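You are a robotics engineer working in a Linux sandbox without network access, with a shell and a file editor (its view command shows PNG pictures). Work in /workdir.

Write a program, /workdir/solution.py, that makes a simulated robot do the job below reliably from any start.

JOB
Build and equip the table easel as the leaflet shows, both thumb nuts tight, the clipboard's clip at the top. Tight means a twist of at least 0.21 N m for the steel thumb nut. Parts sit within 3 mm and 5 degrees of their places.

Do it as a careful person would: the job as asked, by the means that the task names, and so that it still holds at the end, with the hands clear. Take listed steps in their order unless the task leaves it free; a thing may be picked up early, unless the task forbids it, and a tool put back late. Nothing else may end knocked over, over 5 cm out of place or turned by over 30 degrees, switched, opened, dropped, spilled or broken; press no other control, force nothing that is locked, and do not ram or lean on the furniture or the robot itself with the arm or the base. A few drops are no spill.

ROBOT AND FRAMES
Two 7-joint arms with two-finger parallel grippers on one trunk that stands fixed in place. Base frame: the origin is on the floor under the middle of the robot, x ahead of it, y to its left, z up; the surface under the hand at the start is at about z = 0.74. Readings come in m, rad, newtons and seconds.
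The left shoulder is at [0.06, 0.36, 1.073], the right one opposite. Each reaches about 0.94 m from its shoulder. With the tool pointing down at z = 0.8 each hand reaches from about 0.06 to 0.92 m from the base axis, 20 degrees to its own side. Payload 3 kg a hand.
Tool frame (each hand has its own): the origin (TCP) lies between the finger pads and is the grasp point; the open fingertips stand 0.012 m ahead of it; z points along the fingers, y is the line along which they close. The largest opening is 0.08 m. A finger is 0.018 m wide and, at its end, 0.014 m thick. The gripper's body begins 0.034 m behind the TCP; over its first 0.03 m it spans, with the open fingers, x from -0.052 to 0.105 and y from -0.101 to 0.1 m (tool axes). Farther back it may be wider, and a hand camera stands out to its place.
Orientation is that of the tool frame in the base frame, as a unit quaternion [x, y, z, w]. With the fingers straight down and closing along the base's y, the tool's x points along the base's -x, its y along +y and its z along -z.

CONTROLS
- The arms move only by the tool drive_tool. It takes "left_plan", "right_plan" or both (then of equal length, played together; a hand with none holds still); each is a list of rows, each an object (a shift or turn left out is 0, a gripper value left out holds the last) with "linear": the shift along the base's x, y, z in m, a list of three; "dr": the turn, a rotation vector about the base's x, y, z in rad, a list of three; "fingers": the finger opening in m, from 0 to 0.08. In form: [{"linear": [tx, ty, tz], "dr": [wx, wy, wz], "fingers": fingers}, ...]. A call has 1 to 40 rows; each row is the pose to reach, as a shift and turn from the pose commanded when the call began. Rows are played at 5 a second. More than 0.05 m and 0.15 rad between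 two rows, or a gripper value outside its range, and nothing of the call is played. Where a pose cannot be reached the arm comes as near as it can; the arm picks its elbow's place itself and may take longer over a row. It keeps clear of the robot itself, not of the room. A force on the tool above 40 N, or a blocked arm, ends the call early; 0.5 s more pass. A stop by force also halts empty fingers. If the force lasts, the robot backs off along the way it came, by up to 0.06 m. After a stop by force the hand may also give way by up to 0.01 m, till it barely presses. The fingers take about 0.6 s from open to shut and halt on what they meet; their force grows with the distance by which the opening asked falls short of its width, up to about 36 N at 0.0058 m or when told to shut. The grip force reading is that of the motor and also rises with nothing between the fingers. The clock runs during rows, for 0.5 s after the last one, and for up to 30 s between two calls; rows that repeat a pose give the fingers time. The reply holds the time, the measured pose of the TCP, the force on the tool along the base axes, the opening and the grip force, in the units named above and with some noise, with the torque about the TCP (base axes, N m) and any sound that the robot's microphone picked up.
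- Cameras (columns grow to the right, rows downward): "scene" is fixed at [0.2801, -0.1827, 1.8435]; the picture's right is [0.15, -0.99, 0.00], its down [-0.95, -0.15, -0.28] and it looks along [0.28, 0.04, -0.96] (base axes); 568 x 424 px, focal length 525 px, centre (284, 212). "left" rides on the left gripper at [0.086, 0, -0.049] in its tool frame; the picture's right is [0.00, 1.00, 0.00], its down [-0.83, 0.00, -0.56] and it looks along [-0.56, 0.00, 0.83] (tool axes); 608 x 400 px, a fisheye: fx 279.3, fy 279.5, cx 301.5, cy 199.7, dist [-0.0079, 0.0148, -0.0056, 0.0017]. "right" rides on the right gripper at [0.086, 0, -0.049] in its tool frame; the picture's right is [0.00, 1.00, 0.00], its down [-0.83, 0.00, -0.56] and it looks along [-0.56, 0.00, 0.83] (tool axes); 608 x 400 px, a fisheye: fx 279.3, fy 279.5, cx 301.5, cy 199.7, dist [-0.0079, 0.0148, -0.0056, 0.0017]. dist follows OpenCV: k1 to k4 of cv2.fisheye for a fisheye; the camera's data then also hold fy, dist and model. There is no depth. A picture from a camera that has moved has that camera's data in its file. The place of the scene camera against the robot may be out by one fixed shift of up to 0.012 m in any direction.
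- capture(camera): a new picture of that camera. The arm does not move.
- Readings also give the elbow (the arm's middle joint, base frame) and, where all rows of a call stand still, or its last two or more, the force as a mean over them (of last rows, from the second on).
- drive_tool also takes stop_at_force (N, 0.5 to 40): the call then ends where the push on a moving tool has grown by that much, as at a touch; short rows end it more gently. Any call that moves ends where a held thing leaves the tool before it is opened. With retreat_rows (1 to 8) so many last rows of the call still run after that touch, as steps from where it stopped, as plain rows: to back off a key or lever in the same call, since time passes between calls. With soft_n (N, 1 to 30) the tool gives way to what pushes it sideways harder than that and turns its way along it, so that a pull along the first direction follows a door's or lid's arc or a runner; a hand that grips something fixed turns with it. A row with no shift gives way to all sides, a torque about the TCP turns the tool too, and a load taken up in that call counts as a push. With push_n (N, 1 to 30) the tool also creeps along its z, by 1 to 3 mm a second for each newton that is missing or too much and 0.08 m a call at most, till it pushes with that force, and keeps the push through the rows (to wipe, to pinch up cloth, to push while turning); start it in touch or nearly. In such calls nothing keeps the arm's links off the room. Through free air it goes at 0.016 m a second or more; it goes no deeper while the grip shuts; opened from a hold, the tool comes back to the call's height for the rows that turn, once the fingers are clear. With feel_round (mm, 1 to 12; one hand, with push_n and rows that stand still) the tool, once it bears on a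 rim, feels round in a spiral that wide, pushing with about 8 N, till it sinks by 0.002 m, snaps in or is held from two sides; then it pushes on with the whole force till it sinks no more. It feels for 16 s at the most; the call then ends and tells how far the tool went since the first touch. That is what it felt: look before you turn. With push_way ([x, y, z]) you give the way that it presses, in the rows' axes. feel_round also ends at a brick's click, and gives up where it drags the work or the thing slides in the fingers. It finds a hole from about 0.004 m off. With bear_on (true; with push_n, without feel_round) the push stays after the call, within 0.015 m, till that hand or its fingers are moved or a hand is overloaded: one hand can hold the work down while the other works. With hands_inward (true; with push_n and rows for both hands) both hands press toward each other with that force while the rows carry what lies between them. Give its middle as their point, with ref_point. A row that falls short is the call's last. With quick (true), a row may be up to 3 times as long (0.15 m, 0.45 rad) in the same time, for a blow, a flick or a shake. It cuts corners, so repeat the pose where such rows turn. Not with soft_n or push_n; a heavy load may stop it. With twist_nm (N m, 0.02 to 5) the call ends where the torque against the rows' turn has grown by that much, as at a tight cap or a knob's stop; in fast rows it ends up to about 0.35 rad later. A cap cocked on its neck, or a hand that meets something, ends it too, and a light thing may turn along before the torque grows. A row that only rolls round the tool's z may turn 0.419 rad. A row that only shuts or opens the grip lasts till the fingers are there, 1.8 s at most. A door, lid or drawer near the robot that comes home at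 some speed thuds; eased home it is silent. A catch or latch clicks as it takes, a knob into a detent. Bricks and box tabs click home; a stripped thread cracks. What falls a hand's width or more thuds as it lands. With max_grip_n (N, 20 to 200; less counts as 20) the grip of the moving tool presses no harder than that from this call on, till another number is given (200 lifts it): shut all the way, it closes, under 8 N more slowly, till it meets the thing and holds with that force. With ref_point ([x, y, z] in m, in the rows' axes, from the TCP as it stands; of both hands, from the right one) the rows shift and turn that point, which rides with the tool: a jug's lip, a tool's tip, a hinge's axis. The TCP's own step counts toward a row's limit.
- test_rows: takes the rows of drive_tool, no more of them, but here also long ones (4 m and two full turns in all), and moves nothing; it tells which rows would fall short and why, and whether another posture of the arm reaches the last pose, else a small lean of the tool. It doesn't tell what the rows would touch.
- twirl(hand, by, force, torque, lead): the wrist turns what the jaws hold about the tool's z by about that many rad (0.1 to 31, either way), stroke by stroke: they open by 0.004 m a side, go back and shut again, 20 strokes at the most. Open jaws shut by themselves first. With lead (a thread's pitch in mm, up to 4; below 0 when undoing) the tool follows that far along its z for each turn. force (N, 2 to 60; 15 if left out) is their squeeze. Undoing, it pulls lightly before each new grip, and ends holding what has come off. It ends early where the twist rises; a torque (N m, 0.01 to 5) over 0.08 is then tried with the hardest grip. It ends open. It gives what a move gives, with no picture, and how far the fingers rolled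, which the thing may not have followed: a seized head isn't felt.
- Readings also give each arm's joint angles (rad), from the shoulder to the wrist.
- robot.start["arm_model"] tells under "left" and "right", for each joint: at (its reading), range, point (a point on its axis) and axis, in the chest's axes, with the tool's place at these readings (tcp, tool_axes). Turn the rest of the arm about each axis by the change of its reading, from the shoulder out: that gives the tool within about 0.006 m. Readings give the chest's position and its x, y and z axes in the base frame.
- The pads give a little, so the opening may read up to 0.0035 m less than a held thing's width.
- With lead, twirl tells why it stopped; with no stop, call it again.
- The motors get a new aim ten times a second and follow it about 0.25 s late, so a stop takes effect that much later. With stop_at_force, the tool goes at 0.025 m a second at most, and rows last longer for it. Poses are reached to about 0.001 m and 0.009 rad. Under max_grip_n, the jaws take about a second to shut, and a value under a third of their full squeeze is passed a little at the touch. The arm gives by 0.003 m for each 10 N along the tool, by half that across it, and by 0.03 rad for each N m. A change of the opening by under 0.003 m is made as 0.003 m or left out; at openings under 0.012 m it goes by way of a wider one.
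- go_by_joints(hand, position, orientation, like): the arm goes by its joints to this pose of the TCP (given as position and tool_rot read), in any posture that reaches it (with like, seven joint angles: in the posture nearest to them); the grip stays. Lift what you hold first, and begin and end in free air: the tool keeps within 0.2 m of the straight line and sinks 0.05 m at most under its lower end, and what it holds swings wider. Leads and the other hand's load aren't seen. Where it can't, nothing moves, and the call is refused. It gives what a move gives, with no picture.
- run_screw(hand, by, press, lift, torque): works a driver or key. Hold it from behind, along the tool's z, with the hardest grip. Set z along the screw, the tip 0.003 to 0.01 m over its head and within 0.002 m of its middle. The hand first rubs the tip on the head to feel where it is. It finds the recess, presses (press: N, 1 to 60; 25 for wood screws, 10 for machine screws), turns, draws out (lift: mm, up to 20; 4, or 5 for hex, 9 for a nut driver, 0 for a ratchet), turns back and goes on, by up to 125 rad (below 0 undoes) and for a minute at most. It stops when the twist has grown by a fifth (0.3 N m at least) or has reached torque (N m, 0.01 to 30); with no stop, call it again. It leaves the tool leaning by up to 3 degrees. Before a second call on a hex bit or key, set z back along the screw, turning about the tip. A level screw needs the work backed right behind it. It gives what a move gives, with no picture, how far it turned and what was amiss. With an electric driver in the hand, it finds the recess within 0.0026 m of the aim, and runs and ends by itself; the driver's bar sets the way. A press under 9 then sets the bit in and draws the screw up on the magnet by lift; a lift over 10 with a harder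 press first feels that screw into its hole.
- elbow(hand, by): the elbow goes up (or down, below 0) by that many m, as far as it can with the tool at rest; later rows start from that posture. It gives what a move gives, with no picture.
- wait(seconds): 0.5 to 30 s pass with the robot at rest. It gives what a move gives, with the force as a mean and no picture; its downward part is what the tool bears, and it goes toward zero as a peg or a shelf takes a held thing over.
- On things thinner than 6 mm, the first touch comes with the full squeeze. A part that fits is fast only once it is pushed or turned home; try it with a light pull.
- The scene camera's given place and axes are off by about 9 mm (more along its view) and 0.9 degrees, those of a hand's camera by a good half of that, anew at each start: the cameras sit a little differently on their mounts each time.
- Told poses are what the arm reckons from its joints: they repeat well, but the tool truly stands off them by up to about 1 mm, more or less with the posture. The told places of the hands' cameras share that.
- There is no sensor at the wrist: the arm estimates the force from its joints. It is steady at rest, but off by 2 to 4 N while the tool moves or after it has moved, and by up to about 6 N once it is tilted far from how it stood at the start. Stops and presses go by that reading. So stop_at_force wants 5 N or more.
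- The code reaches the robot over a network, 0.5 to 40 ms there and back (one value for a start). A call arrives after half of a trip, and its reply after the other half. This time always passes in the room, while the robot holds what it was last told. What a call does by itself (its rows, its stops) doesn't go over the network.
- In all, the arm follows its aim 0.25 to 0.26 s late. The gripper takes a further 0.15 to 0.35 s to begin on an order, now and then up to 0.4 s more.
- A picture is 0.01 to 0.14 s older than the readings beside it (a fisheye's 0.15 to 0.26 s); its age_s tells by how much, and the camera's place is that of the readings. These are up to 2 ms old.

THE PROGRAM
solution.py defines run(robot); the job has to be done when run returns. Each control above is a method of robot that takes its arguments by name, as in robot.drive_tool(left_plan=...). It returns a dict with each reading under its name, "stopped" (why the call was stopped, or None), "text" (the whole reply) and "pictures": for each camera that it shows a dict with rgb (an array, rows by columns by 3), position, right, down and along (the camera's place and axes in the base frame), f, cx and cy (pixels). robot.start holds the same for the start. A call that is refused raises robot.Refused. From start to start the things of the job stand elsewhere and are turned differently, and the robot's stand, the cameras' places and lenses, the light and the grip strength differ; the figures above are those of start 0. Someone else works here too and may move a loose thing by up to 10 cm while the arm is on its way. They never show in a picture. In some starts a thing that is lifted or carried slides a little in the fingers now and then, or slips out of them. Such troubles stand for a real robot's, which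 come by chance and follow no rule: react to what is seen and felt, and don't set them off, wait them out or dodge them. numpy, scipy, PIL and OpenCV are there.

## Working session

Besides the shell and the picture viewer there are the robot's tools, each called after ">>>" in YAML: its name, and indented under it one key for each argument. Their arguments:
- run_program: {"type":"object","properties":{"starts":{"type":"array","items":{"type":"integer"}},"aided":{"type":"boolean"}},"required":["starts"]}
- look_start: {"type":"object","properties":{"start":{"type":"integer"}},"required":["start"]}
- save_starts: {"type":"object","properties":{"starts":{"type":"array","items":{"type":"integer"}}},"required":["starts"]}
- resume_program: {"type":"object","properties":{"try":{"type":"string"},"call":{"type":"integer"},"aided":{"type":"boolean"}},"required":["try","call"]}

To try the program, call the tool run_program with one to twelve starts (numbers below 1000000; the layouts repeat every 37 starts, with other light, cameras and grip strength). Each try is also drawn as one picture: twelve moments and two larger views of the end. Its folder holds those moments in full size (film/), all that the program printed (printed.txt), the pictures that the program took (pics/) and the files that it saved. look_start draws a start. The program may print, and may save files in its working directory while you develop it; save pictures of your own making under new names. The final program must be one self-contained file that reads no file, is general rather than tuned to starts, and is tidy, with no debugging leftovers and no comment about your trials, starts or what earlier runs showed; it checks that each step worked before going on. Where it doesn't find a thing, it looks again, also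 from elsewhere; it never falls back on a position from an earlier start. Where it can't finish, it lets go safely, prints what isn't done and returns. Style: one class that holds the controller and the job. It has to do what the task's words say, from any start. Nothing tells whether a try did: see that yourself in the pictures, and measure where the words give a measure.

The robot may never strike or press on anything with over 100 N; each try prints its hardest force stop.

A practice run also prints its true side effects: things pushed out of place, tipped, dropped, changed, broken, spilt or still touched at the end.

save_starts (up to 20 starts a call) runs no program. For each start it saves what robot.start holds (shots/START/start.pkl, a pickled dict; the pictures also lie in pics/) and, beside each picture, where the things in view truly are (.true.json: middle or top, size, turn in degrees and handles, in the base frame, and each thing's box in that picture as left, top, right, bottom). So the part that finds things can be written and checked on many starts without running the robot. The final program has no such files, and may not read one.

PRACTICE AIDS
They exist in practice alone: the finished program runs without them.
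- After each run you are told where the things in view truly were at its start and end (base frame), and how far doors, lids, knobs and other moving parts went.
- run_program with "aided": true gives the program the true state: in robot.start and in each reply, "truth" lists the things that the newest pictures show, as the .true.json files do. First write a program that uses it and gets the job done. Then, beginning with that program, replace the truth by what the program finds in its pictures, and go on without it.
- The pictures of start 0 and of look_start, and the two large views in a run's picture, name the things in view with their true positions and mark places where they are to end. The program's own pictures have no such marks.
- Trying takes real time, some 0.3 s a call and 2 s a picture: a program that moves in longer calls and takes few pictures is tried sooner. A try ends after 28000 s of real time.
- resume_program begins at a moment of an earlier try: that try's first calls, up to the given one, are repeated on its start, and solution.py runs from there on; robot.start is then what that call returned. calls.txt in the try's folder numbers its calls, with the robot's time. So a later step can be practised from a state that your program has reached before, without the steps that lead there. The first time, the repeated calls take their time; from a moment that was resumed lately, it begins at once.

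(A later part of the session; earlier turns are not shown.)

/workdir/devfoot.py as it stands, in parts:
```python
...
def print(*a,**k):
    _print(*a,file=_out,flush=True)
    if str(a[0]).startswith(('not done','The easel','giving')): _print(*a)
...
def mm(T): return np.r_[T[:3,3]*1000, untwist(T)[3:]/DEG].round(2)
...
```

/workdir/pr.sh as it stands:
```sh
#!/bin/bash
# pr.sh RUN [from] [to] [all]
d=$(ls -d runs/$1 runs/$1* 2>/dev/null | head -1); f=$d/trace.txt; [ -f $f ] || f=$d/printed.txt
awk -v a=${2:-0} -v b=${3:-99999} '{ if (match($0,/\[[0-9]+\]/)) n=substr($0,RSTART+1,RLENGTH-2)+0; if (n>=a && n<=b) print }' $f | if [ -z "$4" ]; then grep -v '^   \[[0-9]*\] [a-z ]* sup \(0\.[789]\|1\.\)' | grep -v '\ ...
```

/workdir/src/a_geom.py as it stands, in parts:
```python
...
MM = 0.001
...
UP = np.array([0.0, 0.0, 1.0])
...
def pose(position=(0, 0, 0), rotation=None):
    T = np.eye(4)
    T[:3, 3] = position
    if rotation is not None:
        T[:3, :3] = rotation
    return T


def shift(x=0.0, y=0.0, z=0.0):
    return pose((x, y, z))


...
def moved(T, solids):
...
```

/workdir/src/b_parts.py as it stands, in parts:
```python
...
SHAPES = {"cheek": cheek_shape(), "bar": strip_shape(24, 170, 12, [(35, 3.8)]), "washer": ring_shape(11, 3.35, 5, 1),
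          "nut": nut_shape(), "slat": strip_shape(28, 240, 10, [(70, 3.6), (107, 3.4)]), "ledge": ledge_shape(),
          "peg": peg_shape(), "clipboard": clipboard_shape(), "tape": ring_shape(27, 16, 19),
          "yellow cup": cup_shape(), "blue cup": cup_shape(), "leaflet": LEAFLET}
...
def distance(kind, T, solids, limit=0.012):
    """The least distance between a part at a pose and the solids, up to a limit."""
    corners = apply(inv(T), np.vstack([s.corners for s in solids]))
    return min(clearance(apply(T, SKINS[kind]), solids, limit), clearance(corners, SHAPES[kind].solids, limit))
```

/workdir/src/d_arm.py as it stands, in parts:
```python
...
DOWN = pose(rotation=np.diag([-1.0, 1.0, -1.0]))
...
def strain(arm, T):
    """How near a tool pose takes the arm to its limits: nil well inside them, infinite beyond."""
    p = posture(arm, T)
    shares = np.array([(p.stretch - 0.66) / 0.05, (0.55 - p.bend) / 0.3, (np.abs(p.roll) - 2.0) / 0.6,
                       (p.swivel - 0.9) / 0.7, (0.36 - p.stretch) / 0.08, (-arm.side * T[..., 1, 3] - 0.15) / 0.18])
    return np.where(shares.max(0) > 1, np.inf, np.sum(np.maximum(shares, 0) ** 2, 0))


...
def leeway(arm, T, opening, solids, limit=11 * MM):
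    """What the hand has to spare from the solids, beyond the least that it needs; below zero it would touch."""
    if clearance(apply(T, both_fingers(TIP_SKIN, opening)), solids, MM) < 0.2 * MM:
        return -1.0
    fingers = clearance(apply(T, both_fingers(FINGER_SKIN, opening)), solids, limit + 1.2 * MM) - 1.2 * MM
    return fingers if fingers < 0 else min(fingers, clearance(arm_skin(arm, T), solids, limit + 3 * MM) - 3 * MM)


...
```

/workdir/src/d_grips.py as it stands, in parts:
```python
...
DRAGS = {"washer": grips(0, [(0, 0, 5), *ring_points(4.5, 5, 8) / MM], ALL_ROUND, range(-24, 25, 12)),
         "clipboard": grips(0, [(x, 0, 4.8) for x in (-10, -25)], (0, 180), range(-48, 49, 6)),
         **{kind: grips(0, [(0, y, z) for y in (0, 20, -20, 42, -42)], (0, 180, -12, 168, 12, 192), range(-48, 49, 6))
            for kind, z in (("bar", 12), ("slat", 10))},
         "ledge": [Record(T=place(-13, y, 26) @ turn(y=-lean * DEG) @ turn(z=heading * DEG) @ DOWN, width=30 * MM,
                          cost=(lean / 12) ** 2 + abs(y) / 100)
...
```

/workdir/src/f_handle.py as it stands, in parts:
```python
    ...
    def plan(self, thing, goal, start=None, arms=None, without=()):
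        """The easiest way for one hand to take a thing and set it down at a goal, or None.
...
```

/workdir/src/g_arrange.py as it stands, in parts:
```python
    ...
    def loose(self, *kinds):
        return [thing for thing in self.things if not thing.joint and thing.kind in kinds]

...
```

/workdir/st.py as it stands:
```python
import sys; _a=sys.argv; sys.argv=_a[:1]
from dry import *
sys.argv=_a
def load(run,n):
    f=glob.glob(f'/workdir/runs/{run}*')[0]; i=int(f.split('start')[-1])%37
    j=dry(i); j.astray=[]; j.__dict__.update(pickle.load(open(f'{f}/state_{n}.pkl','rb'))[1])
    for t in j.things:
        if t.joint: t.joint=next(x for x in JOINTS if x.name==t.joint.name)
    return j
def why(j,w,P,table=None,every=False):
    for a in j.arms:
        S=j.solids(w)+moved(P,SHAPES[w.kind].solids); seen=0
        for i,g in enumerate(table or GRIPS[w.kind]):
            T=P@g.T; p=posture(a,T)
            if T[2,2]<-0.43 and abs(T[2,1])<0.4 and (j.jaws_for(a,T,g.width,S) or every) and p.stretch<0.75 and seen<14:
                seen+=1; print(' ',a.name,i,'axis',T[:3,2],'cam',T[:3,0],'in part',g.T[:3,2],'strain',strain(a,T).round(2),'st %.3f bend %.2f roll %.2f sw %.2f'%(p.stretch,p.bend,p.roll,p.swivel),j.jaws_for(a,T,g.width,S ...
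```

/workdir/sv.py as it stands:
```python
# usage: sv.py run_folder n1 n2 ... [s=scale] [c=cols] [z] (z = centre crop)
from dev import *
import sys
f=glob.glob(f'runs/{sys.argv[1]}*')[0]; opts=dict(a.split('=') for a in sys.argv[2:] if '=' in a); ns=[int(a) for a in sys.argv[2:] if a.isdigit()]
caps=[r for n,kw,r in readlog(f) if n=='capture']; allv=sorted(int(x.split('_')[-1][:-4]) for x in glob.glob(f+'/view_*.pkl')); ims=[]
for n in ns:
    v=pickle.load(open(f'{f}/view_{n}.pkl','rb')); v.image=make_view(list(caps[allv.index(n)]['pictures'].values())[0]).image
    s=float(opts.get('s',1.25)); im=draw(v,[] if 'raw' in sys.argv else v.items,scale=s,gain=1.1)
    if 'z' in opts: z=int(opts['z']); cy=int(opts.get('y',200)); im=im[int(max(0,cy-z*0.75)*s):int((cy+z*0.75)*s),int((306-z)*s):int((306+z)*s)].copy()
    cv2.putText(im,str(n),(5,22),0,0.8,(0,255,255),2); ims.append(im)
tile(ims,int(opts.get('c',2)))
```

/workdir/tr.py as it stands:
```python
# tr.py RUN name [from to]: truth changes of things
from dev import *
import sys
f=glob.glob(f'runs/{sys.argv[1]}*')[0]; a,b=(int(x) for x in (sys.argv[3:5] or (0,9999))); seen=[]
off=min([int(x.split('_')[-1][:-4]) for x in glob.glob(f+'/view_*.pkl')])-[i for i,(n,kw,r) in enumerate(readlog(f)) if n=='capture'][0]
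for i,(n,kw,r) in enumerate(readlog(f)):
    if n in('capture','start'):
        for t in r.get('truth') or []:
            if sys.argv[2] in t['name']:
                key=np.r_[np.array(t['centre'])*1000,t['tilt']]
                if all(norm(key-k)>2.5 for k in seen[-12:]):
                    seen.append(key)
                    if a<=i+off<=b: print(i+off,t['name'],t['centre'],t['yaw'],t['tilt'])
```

```bash
cd /workdir && cat > t.py <<'E'
from st import *
j=load('028_start62',563)
thing=j.loose('ledge')[0]; self=j
model, solids = SHAPES[thing.kind], self.solids(thing)
for length in np.arange(0.02, 0.18, 0.015):
    way = length * self.stand[:3, :3] @ (-1,0, 0)
    stages = [pose(share * way + 2 * MM * UP) for share in np.linspace(0, 1, 8)]
    print(round(length,3),[round(1000*distance(thing.kind, T @ thing.T, solids),1) for T in stages[1:]],[bool(self.plan(thing, T, T)) for T in (pose(0.75 * way) @ thing.T, pose(way)@thing.T)])
    options = [(strain(arm, np.array(stages) @ thing.T @ hold.T).max() + 0.3 * hold.cost, arm, hold) for arm in self.arms for hold in DRAGS[thing.kind]]
    n=0
    for cost, arm, hold in sorted(options, key=lambda option: option[0]):
        tool, own = thing.T @ hold.T, moved(thing.T, model.solids)
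        if np.isfinite(cost) and n<3:
            n+=1; print('    ',mm(hold.T@DOWN),[round(1000*leeway(arm, T @ tool, hold.width, solids + moved(T @ shift(z=-MM), own)),1) for T in stages])
E
python t.py
```

```text
0.02 [np.float64(2.0), np.float64(2.0), np.float64(2.0), np.float64(2.0), np.float64(2.0), np.float64(2.0), np.float64(2.0)] [False, False]
     [-13.  105.   26.   21.2 -21.2 -88.2] [np.float64(5.1), np.float64(5.1), np.float64(5.1), np.float64(5.1), np.float64(5.1), np.float64(5.1), np.float64(5.1), np.float64(5.1)]
     [-13.   84.   26.   23.5 -23.5 -87.8] [np.float64(4.3), np.float64(4.3), np.float64(4.3), np.float64(4.3), np.float64(4.3), np.float64(4.3), np.float64(4.3), np.float64(4.3)]
     [-13.   63.   26.   23.5 -23.5 -87.8] [np.float64(3.9), np.float64(3.9), np.float64(3.9), np.float64(3.9), np.float64(3.9), np.float64(3.9), np.float64(3.9), np.float64(3.9)]
0.035 [np.float64(2.0), np.float64(2.0), np.float64(2.0), np.float64(2.0), np.float64(2.0), np.float64(2.0), np.float64(2.0)] [False, False]
     [-13.  105.   26.   21.2 -21.2 -88.2] [np.float64(5.1), np.float64(5.1), np.float64(5.1), np.float64(5.1), np.float64(5.1), np.float64(5.1), np.float64(5.1), np.float64(5.1)]
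     [-13.   84.   26.   23.5 -23.5 -87.8] [np.float64(4.3), np.float64(4.3), np.float64(4.3), np.float64(4.3), np.float64(4.3), np.float64(4.3), np.float64(4.3), np.float64(4.3)]
     [-13.   63.   26.   23.5 -23.5 -87.8] [np.float64(3.9), np.float64(3.9), np.float64(3.9), np.float64(3.9), np.float64(3.9), np.float64(3.9), np.float64(3.9), np.float64(3.9)]
0.05 [np.float64(2.0), np.float64(2.0), np.float64(2.0), np.float64(2.0), np.float64(2.0), np.float64(2.0), np.float64(2.0)] [False, False]
     [-13.  105.   26.   21.2 -21.2 -88.2] [np.float64(5.1), np.float64(5.1), np.float64(5.1), np.float64(5.1), np.float64(5.1), np.float64(5.1), np.float64(5.1), np.float64(5.1)]
     [-13.   63.   26.   23.5 -23.5 -87.8] [np.float64(3.9), np.float64(3.9), np.float64(3.9), np.float64(3.9), np.float64(3.9), np.float64(3.9), np.float64(3.9), np.float64(3.9)]
0.065 [np.float64(2.0), np.float64(2.0), np.float64(2.0), np.float64(2.0), np.float64(2.0), np.float64(2.0), np.float64(2.0)] [False, False]
     [-13.  105.   26.   21.2 -21.2 -88.2] [np.float64(5.1), np.float64(5.1), np.float64(5.1), np.float64(5.1), np.float64(5.1), np.float64(5.1), np.float64(5.1), np.float64(5.1)]
0.08 [np.float64(2.0), np.float64(2.0), np.float64(2.0), np.float64(2.0), np.float64(2.0), np.float64(2.0), np.float64(2.0)] [False, False]
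0.095 [np.float64(2.0), np.float64(2.0), np.float64(2.0), np.float64(2.0), np.float64(2.0), np.float64(2.0), np.float64(2.0)] [False, True]
0.11 [np.float64(2.0), np.float64(2.0), np.float64(2.0), np.float64(2.0), np.float64(2.0), np.float64(2.0), np.float64(2.0)] [False, True]
0.125 [np.float64(2.0), np.float64(2.0), np.float64(2.0), np.float64(2.0), np.float64(2.0), np.float64(2.0), np.float64(2.0)] [True, True]
0.14 [np.float64(2.0), np.float64(2.0), np.float64(2.0), np.float64(2.0), np.float64(2.0), np.float64(2.0), np.float64(2.0)] [True, True]
0.155 [np.float64(2.0), np.float64(2.0), np.float64(2.0), np.float64(2.0), np.float64(2.0), np.float64(2.0), np.float64(2.0)] [True, True]
0.17 [np.float64(2.0), np.float64(2.0), np.float64(2.0), np.float64(2.0), np.float64(2.0), np.float64(2.0), np.float64(2.0)] [True, True]
```

```bash
cd /workdir && ./pr.sh 028_start58 0 420 | grep -v "found\|closer" | cut -c1-150 | head -150
```

```text
 [44] way 18 [-85. -25. 0. 0. 0. 40.]
 [44] shelve washer left [-183.07 115.93 -16. 0. 0. 0. ] [ 0. 0. 13.2 -0. -0. -150. ]
 [58] shelve washer left [-97.07 44.93 0. 0. 0. 0. ] [ 0. 0. 13.2 -0. -0. -150. ]
 [72] shelve peg right [-199.33 -104.33 -16. 0. 0. 0. ] [ 0. 0. 25.9 -3.14 11.72 29.89]
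 [86] SOUND [('heard', 'thud, thud, thud')]
 [87] peg sup 0.00 n 0 d [0. 0. 0. 0. 0. 0.] 
trouble: the peg isn't where it was
 [87] recover
 [94] way 18 [-85. -25. 0. 0. 0. 40.]
 [94] shelve nut left [-94.39 95.61 0. 0. 0. 0. ] [ 0. 0. 18.8 -0. -0. -150. ]
 [109] handle right [ -40. -164. 3.68 -7.85 7.85 89.75] 0.18
 [116] plate [ 0.72 -0.98 0.54 -0.08 -0.05 0.22] 0.0243 [-2.4 0.9 1.9] [ 0.09 -0.45 0.31]
 [118] plate [-10.4 -12.21 0.97 0.07 -0.04 5.14] 0.0253 [-1. 0.5 -0.3] [ 0.11 -0.26 -0.5 ]
trouble: the plate doesn't follow the hand
 [120] recover
 [123] cheek sup 0.43 n 71 d [ 0.88 3.91 0.86 2.77 -1.75 -0.31] 
trouble: the cheek isn't where it was
 [123] recover
 [132] cheek sup 0.44 n 73 d [ 1.38 3.57 1.19 2.48 -1.62 -0.11] 
trouble: the cheek isn't where it was
 [132] recover
== [154] t=320 cpu=65 left cheek TRUE d=[ 0.8 0.5 -1. ] tilt 0 vs 0
== [168] t=353 cpu=72 right cheek TRUE d=[-0.1 -0.4 -1.6] tilt 0 vs 0
 [168] shelve peg right [-125.24 -454.44 -9.33 35.14 84.93 -35.14] [ 6.95 -0. 16.85 119.27 -0. 134.81]
 [188] shelve peg up right [-148. -425. 0. 0. 0. 0.] [ 8.53 0. 21.71 0. 66.5 0. ]
 [203] way 30 [-100. -10. 0. 0. 0. 75.]
 [203] shelve washer left [-147.07 235.93 -16. 0. 0. 0. ] [ 0. 0. 14.8 -1.57 11.93 14.95]
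 [218] handle right [ 10. -70. 56.64 -0. -20. -0. ] 0.113
 [225] plate [ -9.99 -12.69 0.51 -0.06 -0.1 5.21] 0.0118 [-0.5 0.2 0.5] [ 0.12 -0.17 0.3 ]
 [227] plate [-23.36 -16.05 0.67 0.07 -0.07 7.72] 0.0134 [3.1 1.6 1.7] [ 0.28 0.02 -0.22]
trouble: the plate doesn't follow the hand
 [229] recover
 [230] way 28 [-100. -10. 0. 0. 0. 75.]
 [230] shelve tape left [-179.17 191.83 -16. 0. 0. 0. ] [ 0. 0. 15.3 -0. -0. -120. ]
 [246] handle right [ 10. -70. 56.64 -0. -20. -0. ] 0.113
 [253] plate [-23.56 -15.63 0.68 0.03 -0.05 7.59] 0.0118 [-0.6 1.9 0.2] [ 0.04 -0.07 0.23]
 [255] plate [-39.07 -14.83 0.66 0.04 -0.03 11.48] 0.0141 [0.8 2.3 1.5] [-0.01 -0.03 -0.41]
trouble: the plate doesn't follow the hand
 [257] recover
 [258] way 23 [-110. -5. 0. 0. 0. 67.5]
 [258] handle right [ 10. -70. 56.64 -0. -20. -0. ] 0.116
 [264] plate [-39.19 -14.2 0.78 -0.04 -0.18 11.4 ] 0.0118 [-1. 0.6 1.4] [ 0.02 -0.3 0.11]
 [266] plate [-53.42 -14.98 0.58 0.07 -0.13 15.16] 0.0144 [2. 0.6 2.8] [-0.07 -0.07 -0.35]
trouble: the plate doesn't follow the hand
 [268] recover
 [269] way 22 [-110. -5. 0. 0. 0. 67.5]
 [269] handle right [ 10. -70. 56.64 -0. -20. -0. ] 0.118
 [275] plate [-53.34 -14.93 0.75 0. -0.13 15.16] 0.0118 [-0.5 1.2 0.3] [-0.03 -0.12 0.17]
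 [277] plate [-56.6 -12.79 0.58 -0.01 -0.09 16.59] 0.0147 [3.3 0. 1.4] [-0.01 0. -0.46]
trouble: the plate doesn't follow the hand
 [279] recover
 [280] way 21 [-110. -5. 0. 0. 0. 67.5]
 [280] handle right [ 10. -70. 56.64 -0. -20. -0. ] 0.118
 [286] plate [-56.4 -13.44 0.69 0.08 -0.09 16.74] 0.0118 [-0.8 1.5 -0.1] [ 0.17 -0.12 0.11]
 [288] plate [-60.8 -12.7 0.86 0.15 -0.04 18.42] 0.015 [ 2.7 -0.9 1. ] [ 0.01 -0.25 -0.41]
trouble: the plate doesn't follow the hand
 [290] recover
 [291] way 21 [-110. -5. 0. 0. 0. 67.5]
 [291] handle right [ 10. -70. 56.64 -0. -20. -0. ] 0.118
 [297] plate [-61.55 -12.48 0.67 0.08 -0.09 18.47] 0.0118 [-0.2 0.5 0.3] [ 0.2 -0.11 0.2 ]
 [299] plate [-62.33 -14.4 0.81 0.09 -0.02 19.96] 0.0144 [3.1 0.4 2. ] [ 0.15 -0.19 -0.51]
trouble: the plate doesn't follow the hand
 [301] recover
 [302] way 20 [-110. -5. 0. 0. 0. 67.5]
 [302] handle right [ 10. -70. 56.64 -0. -20. -0. ] 0.118
 [308] plate [-62.46 -14.19 0.64 0.04 -0.2 19.84] 0.0118 [-0.3 0.4 1. ] [ 0.32 -0.39 0.22]
 [310] plate [-65.71 -13.59 0.71 -0. -0.12 21.82] 0.0147 [ 1.5 -3.6 2.5] [ 0.02 -0.22 -0.37]
trouble: the plate doesn't follow the hand
 [312] recover
 [313] way 19 [-110. -5. 0. 0. 0. 67.5]
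 [313] handle right [ 10. -70. 56.64 -0. -20. -0. ] 0.118
 [319] plate [-65.66 -13.89 0.22 -0.19 -0.13 21.82] 0.0118 [-0.3 -0.1 0.1] [ 0.03 -0.33 0.09]
 [321] plate [-68.58 -11.81 0.61 -0.09 -0.11 24.55] 0.0147 [-0.1 -0.8 2.1] [-0.08 -0.27 -0.57]
trouble: the plate doesn't follow the hand
 [323] recover
 [324] way 18 [-110. -5. 0. 0. 0. 67.5]
 [324] handle right [ 10. -70. 56.64 -0. -20. -0. ] 0.118
 [330] plate [-69.54 -11.84 0.71 -0.01 -0.12 24.8 ] 0.0118 [-0.3 0.5 2. ] [ 0.1 -0.11 0.13]
 [332] plate [-71.69 -10.63 0.49 -0. -0.13 27.61] 0.0144 [ 1.2 -1.3 -0.6] [-0.16 -0.4 -0.52]
trouble: the plate doesn't follow the hand
 [334] recover
 [335] way 18 [-110. -5. 0. 0. 0. 67.5]
 [335] handle right [ 10. -70. 56.64 -0. -20. -0. ] 0.117
 [341] plate [-71.5 -10.95 0.41 -0.02 -0.13 27.61] 0.0118 [-0.9 1.3 0.1] [-0.11 -0.21 0.19]
 [343] plate [-73.88 -12.12 0.46 0.01 -0.24 29.84] 0.0134 [-1.5 -2. 1.7] [ 0. -0.31 -0.25]
trouble: the plate doesn't follow the hand
giving up: a step failed too often
 [345] recover
 [347] recover
not done: clamp bar, left washer, right washer, left nut, right nut, middle slat, top slat, ledge, left peg, right peg, clipboard, tape, yellow cup, b
```

```bash
cd /workdir && ls runs/028_start58 | grep -v "view_\|state_"; ls runs/028_start58/film; python - <<'E'
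import glob
print(glob.glob('/workdir/shots/21/pics/*'))
E
```

```text
calls.txt
film
film.png
log.pkl
pics
printed.txt
solution.py
trace.txt
00_0s.png
01_33s.png
02_59s.png
03_86s.png
04_125s.png
05_161s.png
06_219s.png
07_282s.png
08_350s.png
09_439s.png
10_551s.png
11_680s.png
['/workdir/shots/21/pics/000_scene.png', '/workdir/shots/21/pics/000_left.json', '/workdir/shots/21/pics/000_left.png', '/workdir/shots/21/pics/000_scene.json', '/workdir/shots/21/pics/000_scene.true.json', '/workdir/shots/21/pics/000_right.true.json', '/workdir/shots/21/pics/000_right.png', '/workdir/shots/21/pics/000_left.true.json', '/workdir/shots/21/pics/000_right.json']
```

View /workdir/runs/028_start58/film.png

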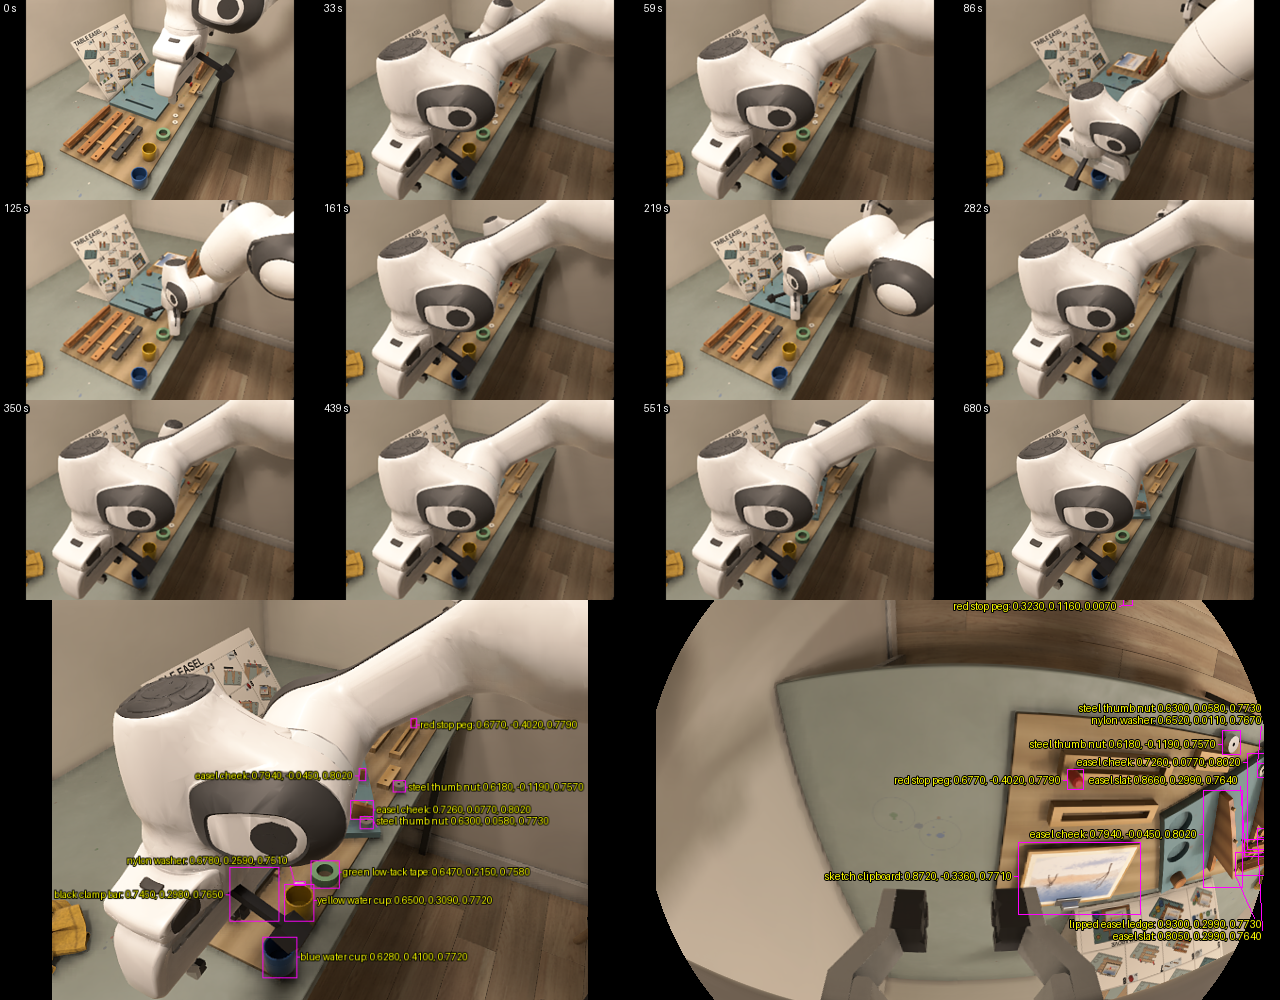

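```bash
cd /workdir && ./pr.sh 028_start58 72 88 all; python tr.py 028_start58 peg 0 130; cat rows.py lg.py | head -30; python lg.py 028_start58 78 88 2>&1 | cut -c1-200
```

```text
 [72] washer sup 1.00 n 48 d [ 0.55 -0.42 0.25 0.09 -0.09 0. ] 
 [72] shelve peg right [-199.33 -104.33 -16. 0. 0. 0. ] [ 0. 0. 25.9 -3.14 11.72 29.89]
 [75] peg sup 0.93 n 46 d [ 0.19 -0.44 0.22 -0.47 0.36 0. ] 
 [80] load sup 0.83 n 19 d [-3.59 0.07 1.7 0.05 4.29 0.01] 
 [82] load sup 0.76 n 17 d [ 0.02 0.01 -0.01 0. -0.02 -0. ] 
 [86] SOUND [('heard', 'thud, thud, thud')]
 [87] peg sup 0.00 n 0 d [0. 0. 0. 0. 0. 0.] 
trouble: the peg isn't where it was
 [87] recover
0 red stop peg [0.676, -0.16, 0.763] 125.0 0
0 red stop peg [0.773, -0.242, 0.763] 11.0 0
80 red stop peg [0.773, -0.242, 0.781] 10.0 0
82 red stop peg [0.624, -0.082, 0.781] 10.0 4
87 red stop peg [0.692, -0.175, 0.756] 46.0 90
87 red stop peg [0.308, 0.122, 0.019] -135.0 159
90 red stop peg [0.323, 0.116, 0.007] -111.0 90
# rows.py RUN n : the rows of a call with posture estimates
from dev import *
import sys
f=glob.glob(f'runs/{sys.argv[1]}*')[0]; N=int(sys.argv[2]); L=readlog(f)
off=min([int(x.split('_')[-1][:-4]) for x in glob.glob(f+'/view_*.pkl')])-[i for i,(n,kw,r) in enumerate(L) if n=='capture'][0]
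st=L[0][2]; i=N-off; n,kw,r=L[i]; h='left' if 'left_plan' in kw else 'right'; prev=next(x[2] for x in L[:i][::-1] if h+'_position' in x[2])
arm=Record(name=h,side=1 if h=='left' else -1,shoulder=np.array([0.06,0.36*(1 if h=='left' else -1),1.073]),load=None)
T0=pose(prev[h+'_position'],Rotation.from_quat(prev[h+'_tool_rot']).as_matrix())
print('joints',prev[h+'_joint angles'],'->',r[h+'_joint angles'],'dt',r['time_s']-prev['time_s'])
for row in kw[h+'_plan'][::int(sys.argv[3]) if len(sys.argv)>3 else 1]:
    T=turn(*row['dr'])@T0; T[:3,3]=T0[:3,3]+row['linear']; p=posture(arm,T)
    print((T[:3,3]*1000).round(),'ax',T[:3,2],'head %.0f str %.3f roll %.2f bend %.2f swiv %.2f'%(heading_of(arm,T)/DEG,p.stretch,p.roll,p.bend,p.swivel))
print(r['text'][:900])
# lg.py RUN from to: calls with end poses
from dev import *
import sys
f=glob.glob(f'runs/{sys.argv[1]}*')[0]; a,b=(int(x) for x in sys.argv[2:4]); L=readlog(f)
off=min([int(x.split('_')[-1][:-4]) for x in glob.glob(f+'/view_*.pkl')])-[i for i,(n,kw,r) in enumerate(L) if n=='capture'][0]
for i,(n,kw,r) in enumerate(L):
    if a<=i+off<=b and n=='drive_tool':
        for h in('left','right'):
            if h+'_plan' in kw:
                R=Rotation.from_quat(r[h+'_tool_rot']).as_matrix()
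                print(i+off,h,len(kw[h+'_plan']),(np.array(r[h+'_position'])*1000).round().astype(int),'axis',R[:,2],'cam',R[:2,0],'el',(np.array(r[h+'_elbow'])*1000).round().astype(int),'F',r[h+'_wrist_force'],r[h+'_gripper_width'],(r['stopped'] or '')[:60],r.get('heard',''))
    elif a<=i+off<=b: print(i+off,n)
78 right 3 [ 773 -242  775] axis [-0.19 -0.12 -0.98] cam [-0.85 -0.49] el [ 375 -318 1148] F [-0.9, 1.1, 0.5] 0.0128  
79 right 7 [ 773 -242  793] axis [-0.19 -0.12 -0.98] cam [-0.85 -0.49] el [ 372 -318 1159] F [0.3, 0.6, -0.2] 0.0128  
80 capture
81 right 25 [623 -83 792] axis [-0.12 -0.07 -0.99] cam [-0.86 -0.49] el [ 314 -272 1258] F [-0.2, 0.3, 0.7] 0.0128  
82 capture
83 right 3 [623 -83 785] axis [-0.12 -0.07 -0.99] cam [-0.86 -0.49] el [ 317 -271 1254] F [-0.7, 0.0, 1.2] 0.0128  
84 right 8 [623 -83 775] axis [-0.12 -0.06 -0.99] cam [-0.85 -0.5 ] el [ 320 -271 1250] F [-0.5, 0.3, 1.1] 0.0128  
85 right 3 [621 -79 776] axis [-0.12 -0.06 -0.99] cam [-0.85 -0.5 ] el [ 320 -271 1250] F [-4.4, 6.0, 1.3] 0.0272  
86 right 6 [627 -81 810] axis [-0.12 -0.06 -0.99] cam [-0.85 -0.5 ] el [ 310 -275 1266] F [-0.7, -0.7, 0.8] 0.0288  thud, thud, thud
87 capture
88 right 3 [627 -81 810] axis [-0.12 -0.06 -0.99] cam [-0.85 -0.5 ] el [ 310 -275 1266] F [-0.7, -0.6, 0.9] 0.0288  
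```

```bash
cd /workdir && python sv.py 028_start58 75 80 82 87 s=3 z=100 y=170
```

```text
(no output)
```

View /workdir/v/m1.png

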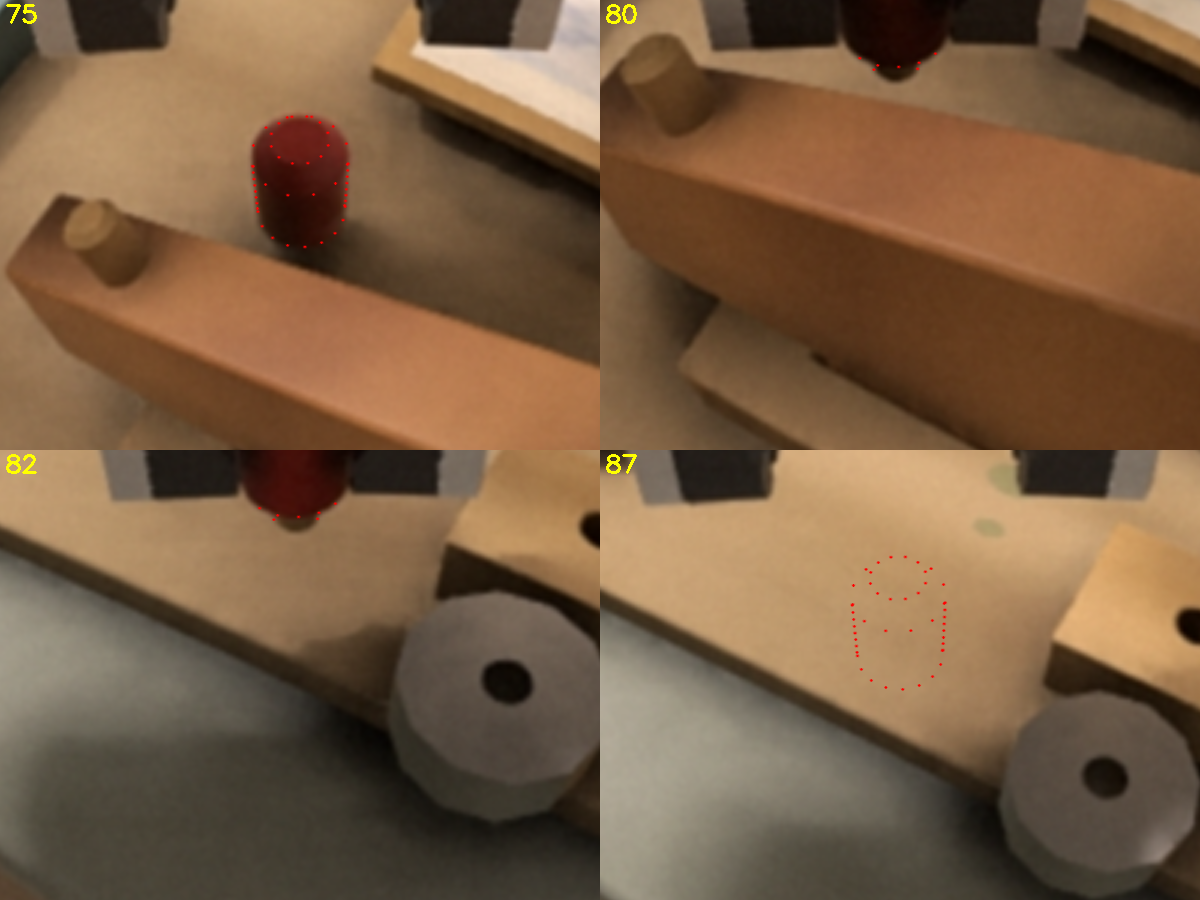

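```bash
cd /workdir && python sv.py 028_start58 80 82 s=7 z=42 y=85
```

```text
(no output)
```

View /workdir/v/m1.png

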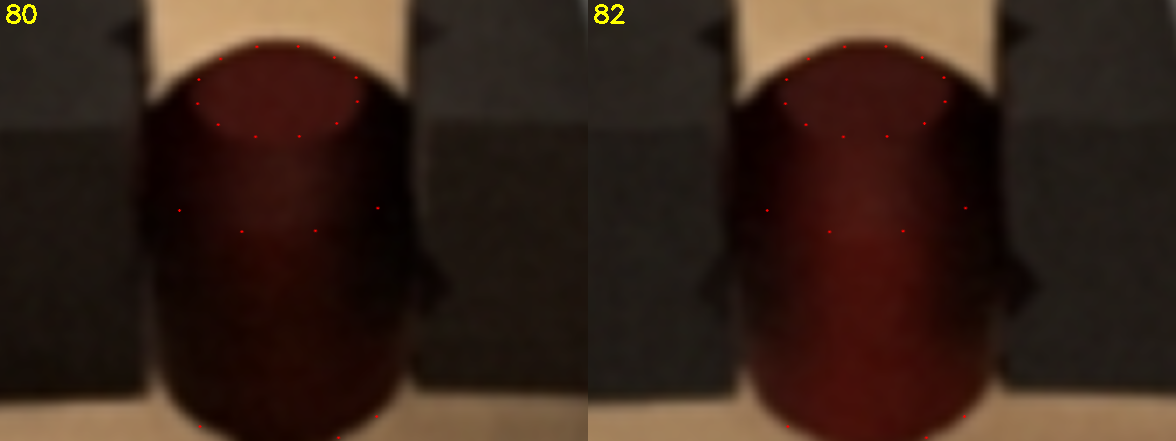

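```bash
cd /workdir && ./pr.sh 028_start50 440 560 all | cut -c1-140 | head -120
```

```text
 [440] tip sup 0.85 n 98 d [ 0.15 -0.26 -0.03 -0.1 0.03 -0.05] 
 [440] step [ 0.79 -0.23 8.16 -0.48 -0.28 0.18] [ 0.6 -0.5 0.5]
 [442] tip sup 0.86 n 91 d [ 0.03 -0.02 -0.1 0.05 0.04 0.05] 
 [442] step [-0.5 0.36 7.4 0.15 0.05 -0. ] [1.1 0. 0.5]
 [444] tip sup 0.86 n 89 d [ 0.31 -0.19 -0.05 0.04 0.05 0.04] 
 [444] step [ 0.35 -0.03 6.24 0.15 0.05 -0. ] [1.5 0.2 0.4]
 [446] tip sup 0.91 n 89 d [-0.42 -0.29 -0.13 0.06 0.02 0.11] 
 [446] step [-0.86 -0.23 4.12 0.15 0.05 -0. ] [1.9 0.1 0.6]
 [450] easel sup 0.86 n 382 d [-0.79 0.19 -0.45 0.21 0.22 -0.23] 
 [450] peg sup 0.85 n 34 d [-0.02 0.35 0.25 -0.18 -0.12 0. ] 
 [450] sits [-0.02 0.35 0.25 -0.18 -0.12 -0. ]
== [450] t=1002 cpu=107 left peg TRUE d=[ 0.6 -0.8 -0.5] tilt 20 vs 20
 [452] peg sup 0.92 n 44 d [ 0.16 0.44 0.65 0.21 0.3 -0. ] 
 [457] load sup 0.86 n 22 d [-0.18 -0.01 -0.03 0.01 0.03 0. ] 
 [459] easel sup 0.82 n 500 d [ 0.23 -0.1 0.52 0. 0.15 0.19] 
 [459] slat sup 0.88 n 126 d [-0.25 0.21 0.21 0.24 0.02 -0.07] 
 [459] load sup 0.76 n 19 d [ 3.14 0. -1.72 0.05 -2.85 0.01] 
 [459] error [-2.08 0.06 5.94 -0.27 -3.04 -0.01]
 [461] easel sup 0.85 n 466 d [-0.02 -0.01 0.15 -0.04 0.08 -0.06] 
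 [461] slat sup 0.92 n 124 d [-0.01 0.08 -0.03 0.06 0.02 0.01] 
 [461] load sup 0.82 n 18 d [0. 0. 0. 0.03 0.02 0.01] 
 [461] error [-0.2 -0.48 0.3 -0.19 -0.36 -0. ]
 [463] tip sup 0.87 n 110 d [ 0.19 0.23 -0. 0.81 0.01 0.43] 
 [463] step [-0.49 0.26 9.52 -0.09 0.1 -0.03] [-0.7 0.5 1.1]
 [465] tip sup 0.84 n 105 d [ 0.88 0.41 0.08 -0.14 0.04 0.95] 
 [465] step [ 0.28 0.01 7.98 0.27 -0.01 0.33] [-0.6 1.1 0.9]
 [467] tip sup 0.90 n 112 d [ 1.04 0.33 0.11 -0.13 0.04 0.88] 
 [467] step [-0.02 -0.15 7.13 0.1 -0.01 -0.21] [-0.3 0.7 1.5]
 [469] tip sup 0.87 n 107 d [ 0.91 0.42 0.06 -0.16 0.03 0.76] 
 [469] step [ 0. 0.76 6.06 0.1 -0.01 -0.21] [-0.4 0.3 1.7]
 [471] tip sup 0.90 n 109 d [ 1.1 -0.11 0.1 -0.16 0.03 0.82] 
 [471] step [ 0.21 -0.58 4.91 -0.2 0.1 0.36] [ 0.6 -0.3 1.5]
 [475] easel sup 0.66 n 454 d [ 0.16 0.02 -0.53 -0.12 -0.06 0.05] 
 [475] peg sup 0.84 n 34 d [1.28 0.38 0.07 2.24 0.59 0. ] 
 [475] sits [ 1.28 0.38 0.07 2.24 0.59 -0.01]
== [475] t=1036 cpu=111 right peg TRUE d=[-1.8 -0.2 -0.2] tilt 20 vs 20
 [477] easel sup 0.71 n 652 d [ 0.31 -0.31 0.14 -0.11 -0.15 -0.02] 
 [477] ledge sup 0.90 n 173 d [-0.09 0.43 -0.07 0.3 0.06 -0.28] 
 [479] clipboard sup 0.73 n 155 d [-0.98 -0.67 0.81 -0.05 0.07 -0.09] 
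 [484] load sup 0.85 n 140 d [ 0.22 -0.1 -0.05 -0.04 -0.02 0.02] 
 [486] load sup 0.83 n 139 d [-0.06 0.03 -0.09 0.02 0.03 -0.03] 
 [486] error [-0.27 0.22 3.26 -0.1 -0.15 0.01]
 [487] after [ 0.4 -0.2 5.62 0.49 -0.06 0.06] [0.1 0.4 1.4]
 [488] after [ 0.53 -0.14 5.36 0.24 0.19 0.01] [-0.2 0.2 1.3]
 [489] felt [ 3.29 -6.19 0.36 -1.95 0.24 0.23] -0.602]
right_elbow: [0.293, -0.269, 1.2829]
right joints allow a turn about the tool's z of: [3.665, -3.316]
the right tool went since the first touch: [0.0037, -0.0053, -0.0038]
chest position: [-0.0002, 0.0001, 1.0732]
chest axes: [[1.0, 0.0, 0.0001], [0.0, 1.0, -0.0001], [-0.0001, 0.0001, 1.0]] [0.1 2. 5.6]
 [491] load sup 0.85 n 142 d [ 0.06 0. -0.15 -0.17 -0.85 -0.13] 
 [491] seated [ 0.25 -2.08 0.48 0.03 0.33 -0.26]
 [495] easel sup 0.67 n 567 d [ 0.1 0.72 -0.69 0.14 -0.08 -0.1 ] 
 [495] clipboard sup 0.73 n 163 d [ 0.1 -2.34 0.52 0.1 -0.19 -0.11] 
 [495] sits [ 0.1 -2.34 0.52 0.1 -0.19 -0.11]
== [495] t=1094 cpu=118 clipboard TRUE d=[ 0.4 3.5 -1.4] tilt 20 vs 20
 [497] tape sup 0.97 n 62 d [-0.02 -0.04 0.21 0.04 -0.39 -0. ] 
 [502] load sup 0.97 n 46 d [-0.66 -0. -0.1 -0.1 -0.09 -0. ] 
 [504] easel sup 0.79 n 382 d [-0.08 0.16 0.71 0.05 0.03 0.03] 
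 [504] load sup 0.86 n 40 d [-0.01 -0.01 -0.05 0.02 -0.08 0. ] 
 [504] error [-0.39 -0.11 2.7 0.16 0.07 -0. ]
 [505] after [ 0.21 0.24 0.1 0.03 -0.03 -0. ] [0.6 0. 3.6]
 [506] easel sup 0.80 n 245 d [-0.03 -0.16 -0.4 -0.15 -0.09 0.01] 
 [506] load sup 0.73 n 19 d [ 0.07 -0.04 -0.01 0.01 -0. 0. ] 
 [506] seated [ 0.28 0.41 -0.07 0.19 0.06 -0. ]
 [509] easel sup 0.78 n 410 d [-0.17 0.09 -0.15 0.09 0.07 0.04] 
 [509] tape sup 0.96 n 53 d [ 0.68 0.26 0.29 -0.02 -0.11 0. ] 
 [509] sits [ 0.68 0.26 0.29 -0.02 -0.11 -0. ]
== [509] t=1128 cpu=123 tape TRUE d=[-0.9 -0.3 -0.2] tilt 0 vs 0
 [512] yellow cup sup 0.92 n 110 d [-0.3 0.75 0.53 0.15 -0.06 0. ] 
 [517] load sup 0.81 n 81 d [ 0.13 0.19 -0.46 -0.01 -0.26 0.01] 
 [520] easel sup 0.73 n 264 d [ 0.35 -0.5 0.96 -0.03 0.02 -0.05] 
 [520] load sup 0.89 n 89 d [ 0.01 0.03 0.01 0.09 0.04 -0.02] 
 [520] error [-0.08 0.03 1.75 -0.24 0. 0. ]
 [521] after [ 0.21 -0.18 0.25 -0.14 0.06 0.01] [0.6 0.7 0.3]
 [522] easel sup 0.78 n 228 d [ 0.26 0.47 -0.07 -0.02 -0.01 -0.08] 
 [522] load sup 0.84 n 77 d [-0.07 0.03 0.03 0.04 -0.06 -0. ] 
 [522] seated [ 0.08 -0.5 0.23 -0.06 0.01 0. ]
 [525] easel sup 0.72 n 411 d [-0.42 -0.17 0.03 0.04 0.32 0.32] 
 [525] yellow cup sup 0.85 n 96 d [-0.01 -0.04 -0.3 0.41 -0.33 0. ] 
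 [525] sits [-0.01 -0.04 -0.3 0.41 -0.33 0. ]
== [525] t=1167 cpu=130 yellow cup TRUE d=[-0.1 0.1 0.2] tilt 0 vs 0
 [525] shelve blue cup left [-157.08 285.92 -16. 0. 0. -0. ] [ 0. 0. 37.43 -5.24 6.82 74.87]
 [528] blue cup sup 0.96 n 116 d [-1.92 0.14 -0.02 0.09 1.13 -0. ] 
 [533] load sup 0.86 n 94 d [ 0.19 0.07 -0.71 -0.37 -0.42 -0.05] 
 [535] load sup 0.90 n 98 d [ 0.05 0.02 -0.01 -0.04 0.04 -0.01] 
 [540] blue cup sup 0.96 n 115 d [ 0.59 -0.19 0.25 -0.23 -0.19 0. ] 
 [544] blue cup sup 0.92 n 110 d [-0.1 -0.75 0.46 0.38 0.36 -0. ] 
 [549] load sup 0.95 n 114 d [-0.29 0. -0.09 0.03 -0.06 0.01] 
 [553] easel sup 0.58 n 145 d [-0.51 -1.77 -0.52 0.2 -0.64 0.75] 
 [553] load sup 0.88 n 105 d [ 0.07 0.02 -0.04 0.05 -0.08 0.01] 
 [553] error [-1.66 1.63 5.54 -0.57 0.47 0. ]
 [555] easel sup 0.64 n 149 d [ 0.7 0.96 -1.03 -0.61 0.27 -0.57] 
 [555] load sup 0.91 n 109 d [ 0.07 -0.01 -0.05 -0.02 0.01 -0. ] 
 [555] error [ 1.3 -1.23 -1.1 0.55 -0.07 0. ]
 [557] easel sup 0.60 n 136 d [-0.48 0.03 0.05 0.02 0.13 0.01] 
 [557] load sup 0.93 n 111 d [ 0.06 0.01 -0.03 -0.02 -0.05 -0. ] 
 [557] error [ 0.31 0.3 0.07 0.07 -0.18 0. ]
 [558] after [ 0.1 0.11 -0.03 0.17 -0.22 -0.1 ] [-0.2 0. 3. ]
 [559] easel sup 0.61 n 99 d [ 0.44 -0.3 -0.15 -0.06 0. 0. ] 
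 [559] load sup 0.92 n 97 d [ 0.03 -0.01 -0.03 0.02 0.02 0. ] 
 [559] seated [-0.45 0.32 -0.01 0.24 -0.18 0. ]
```

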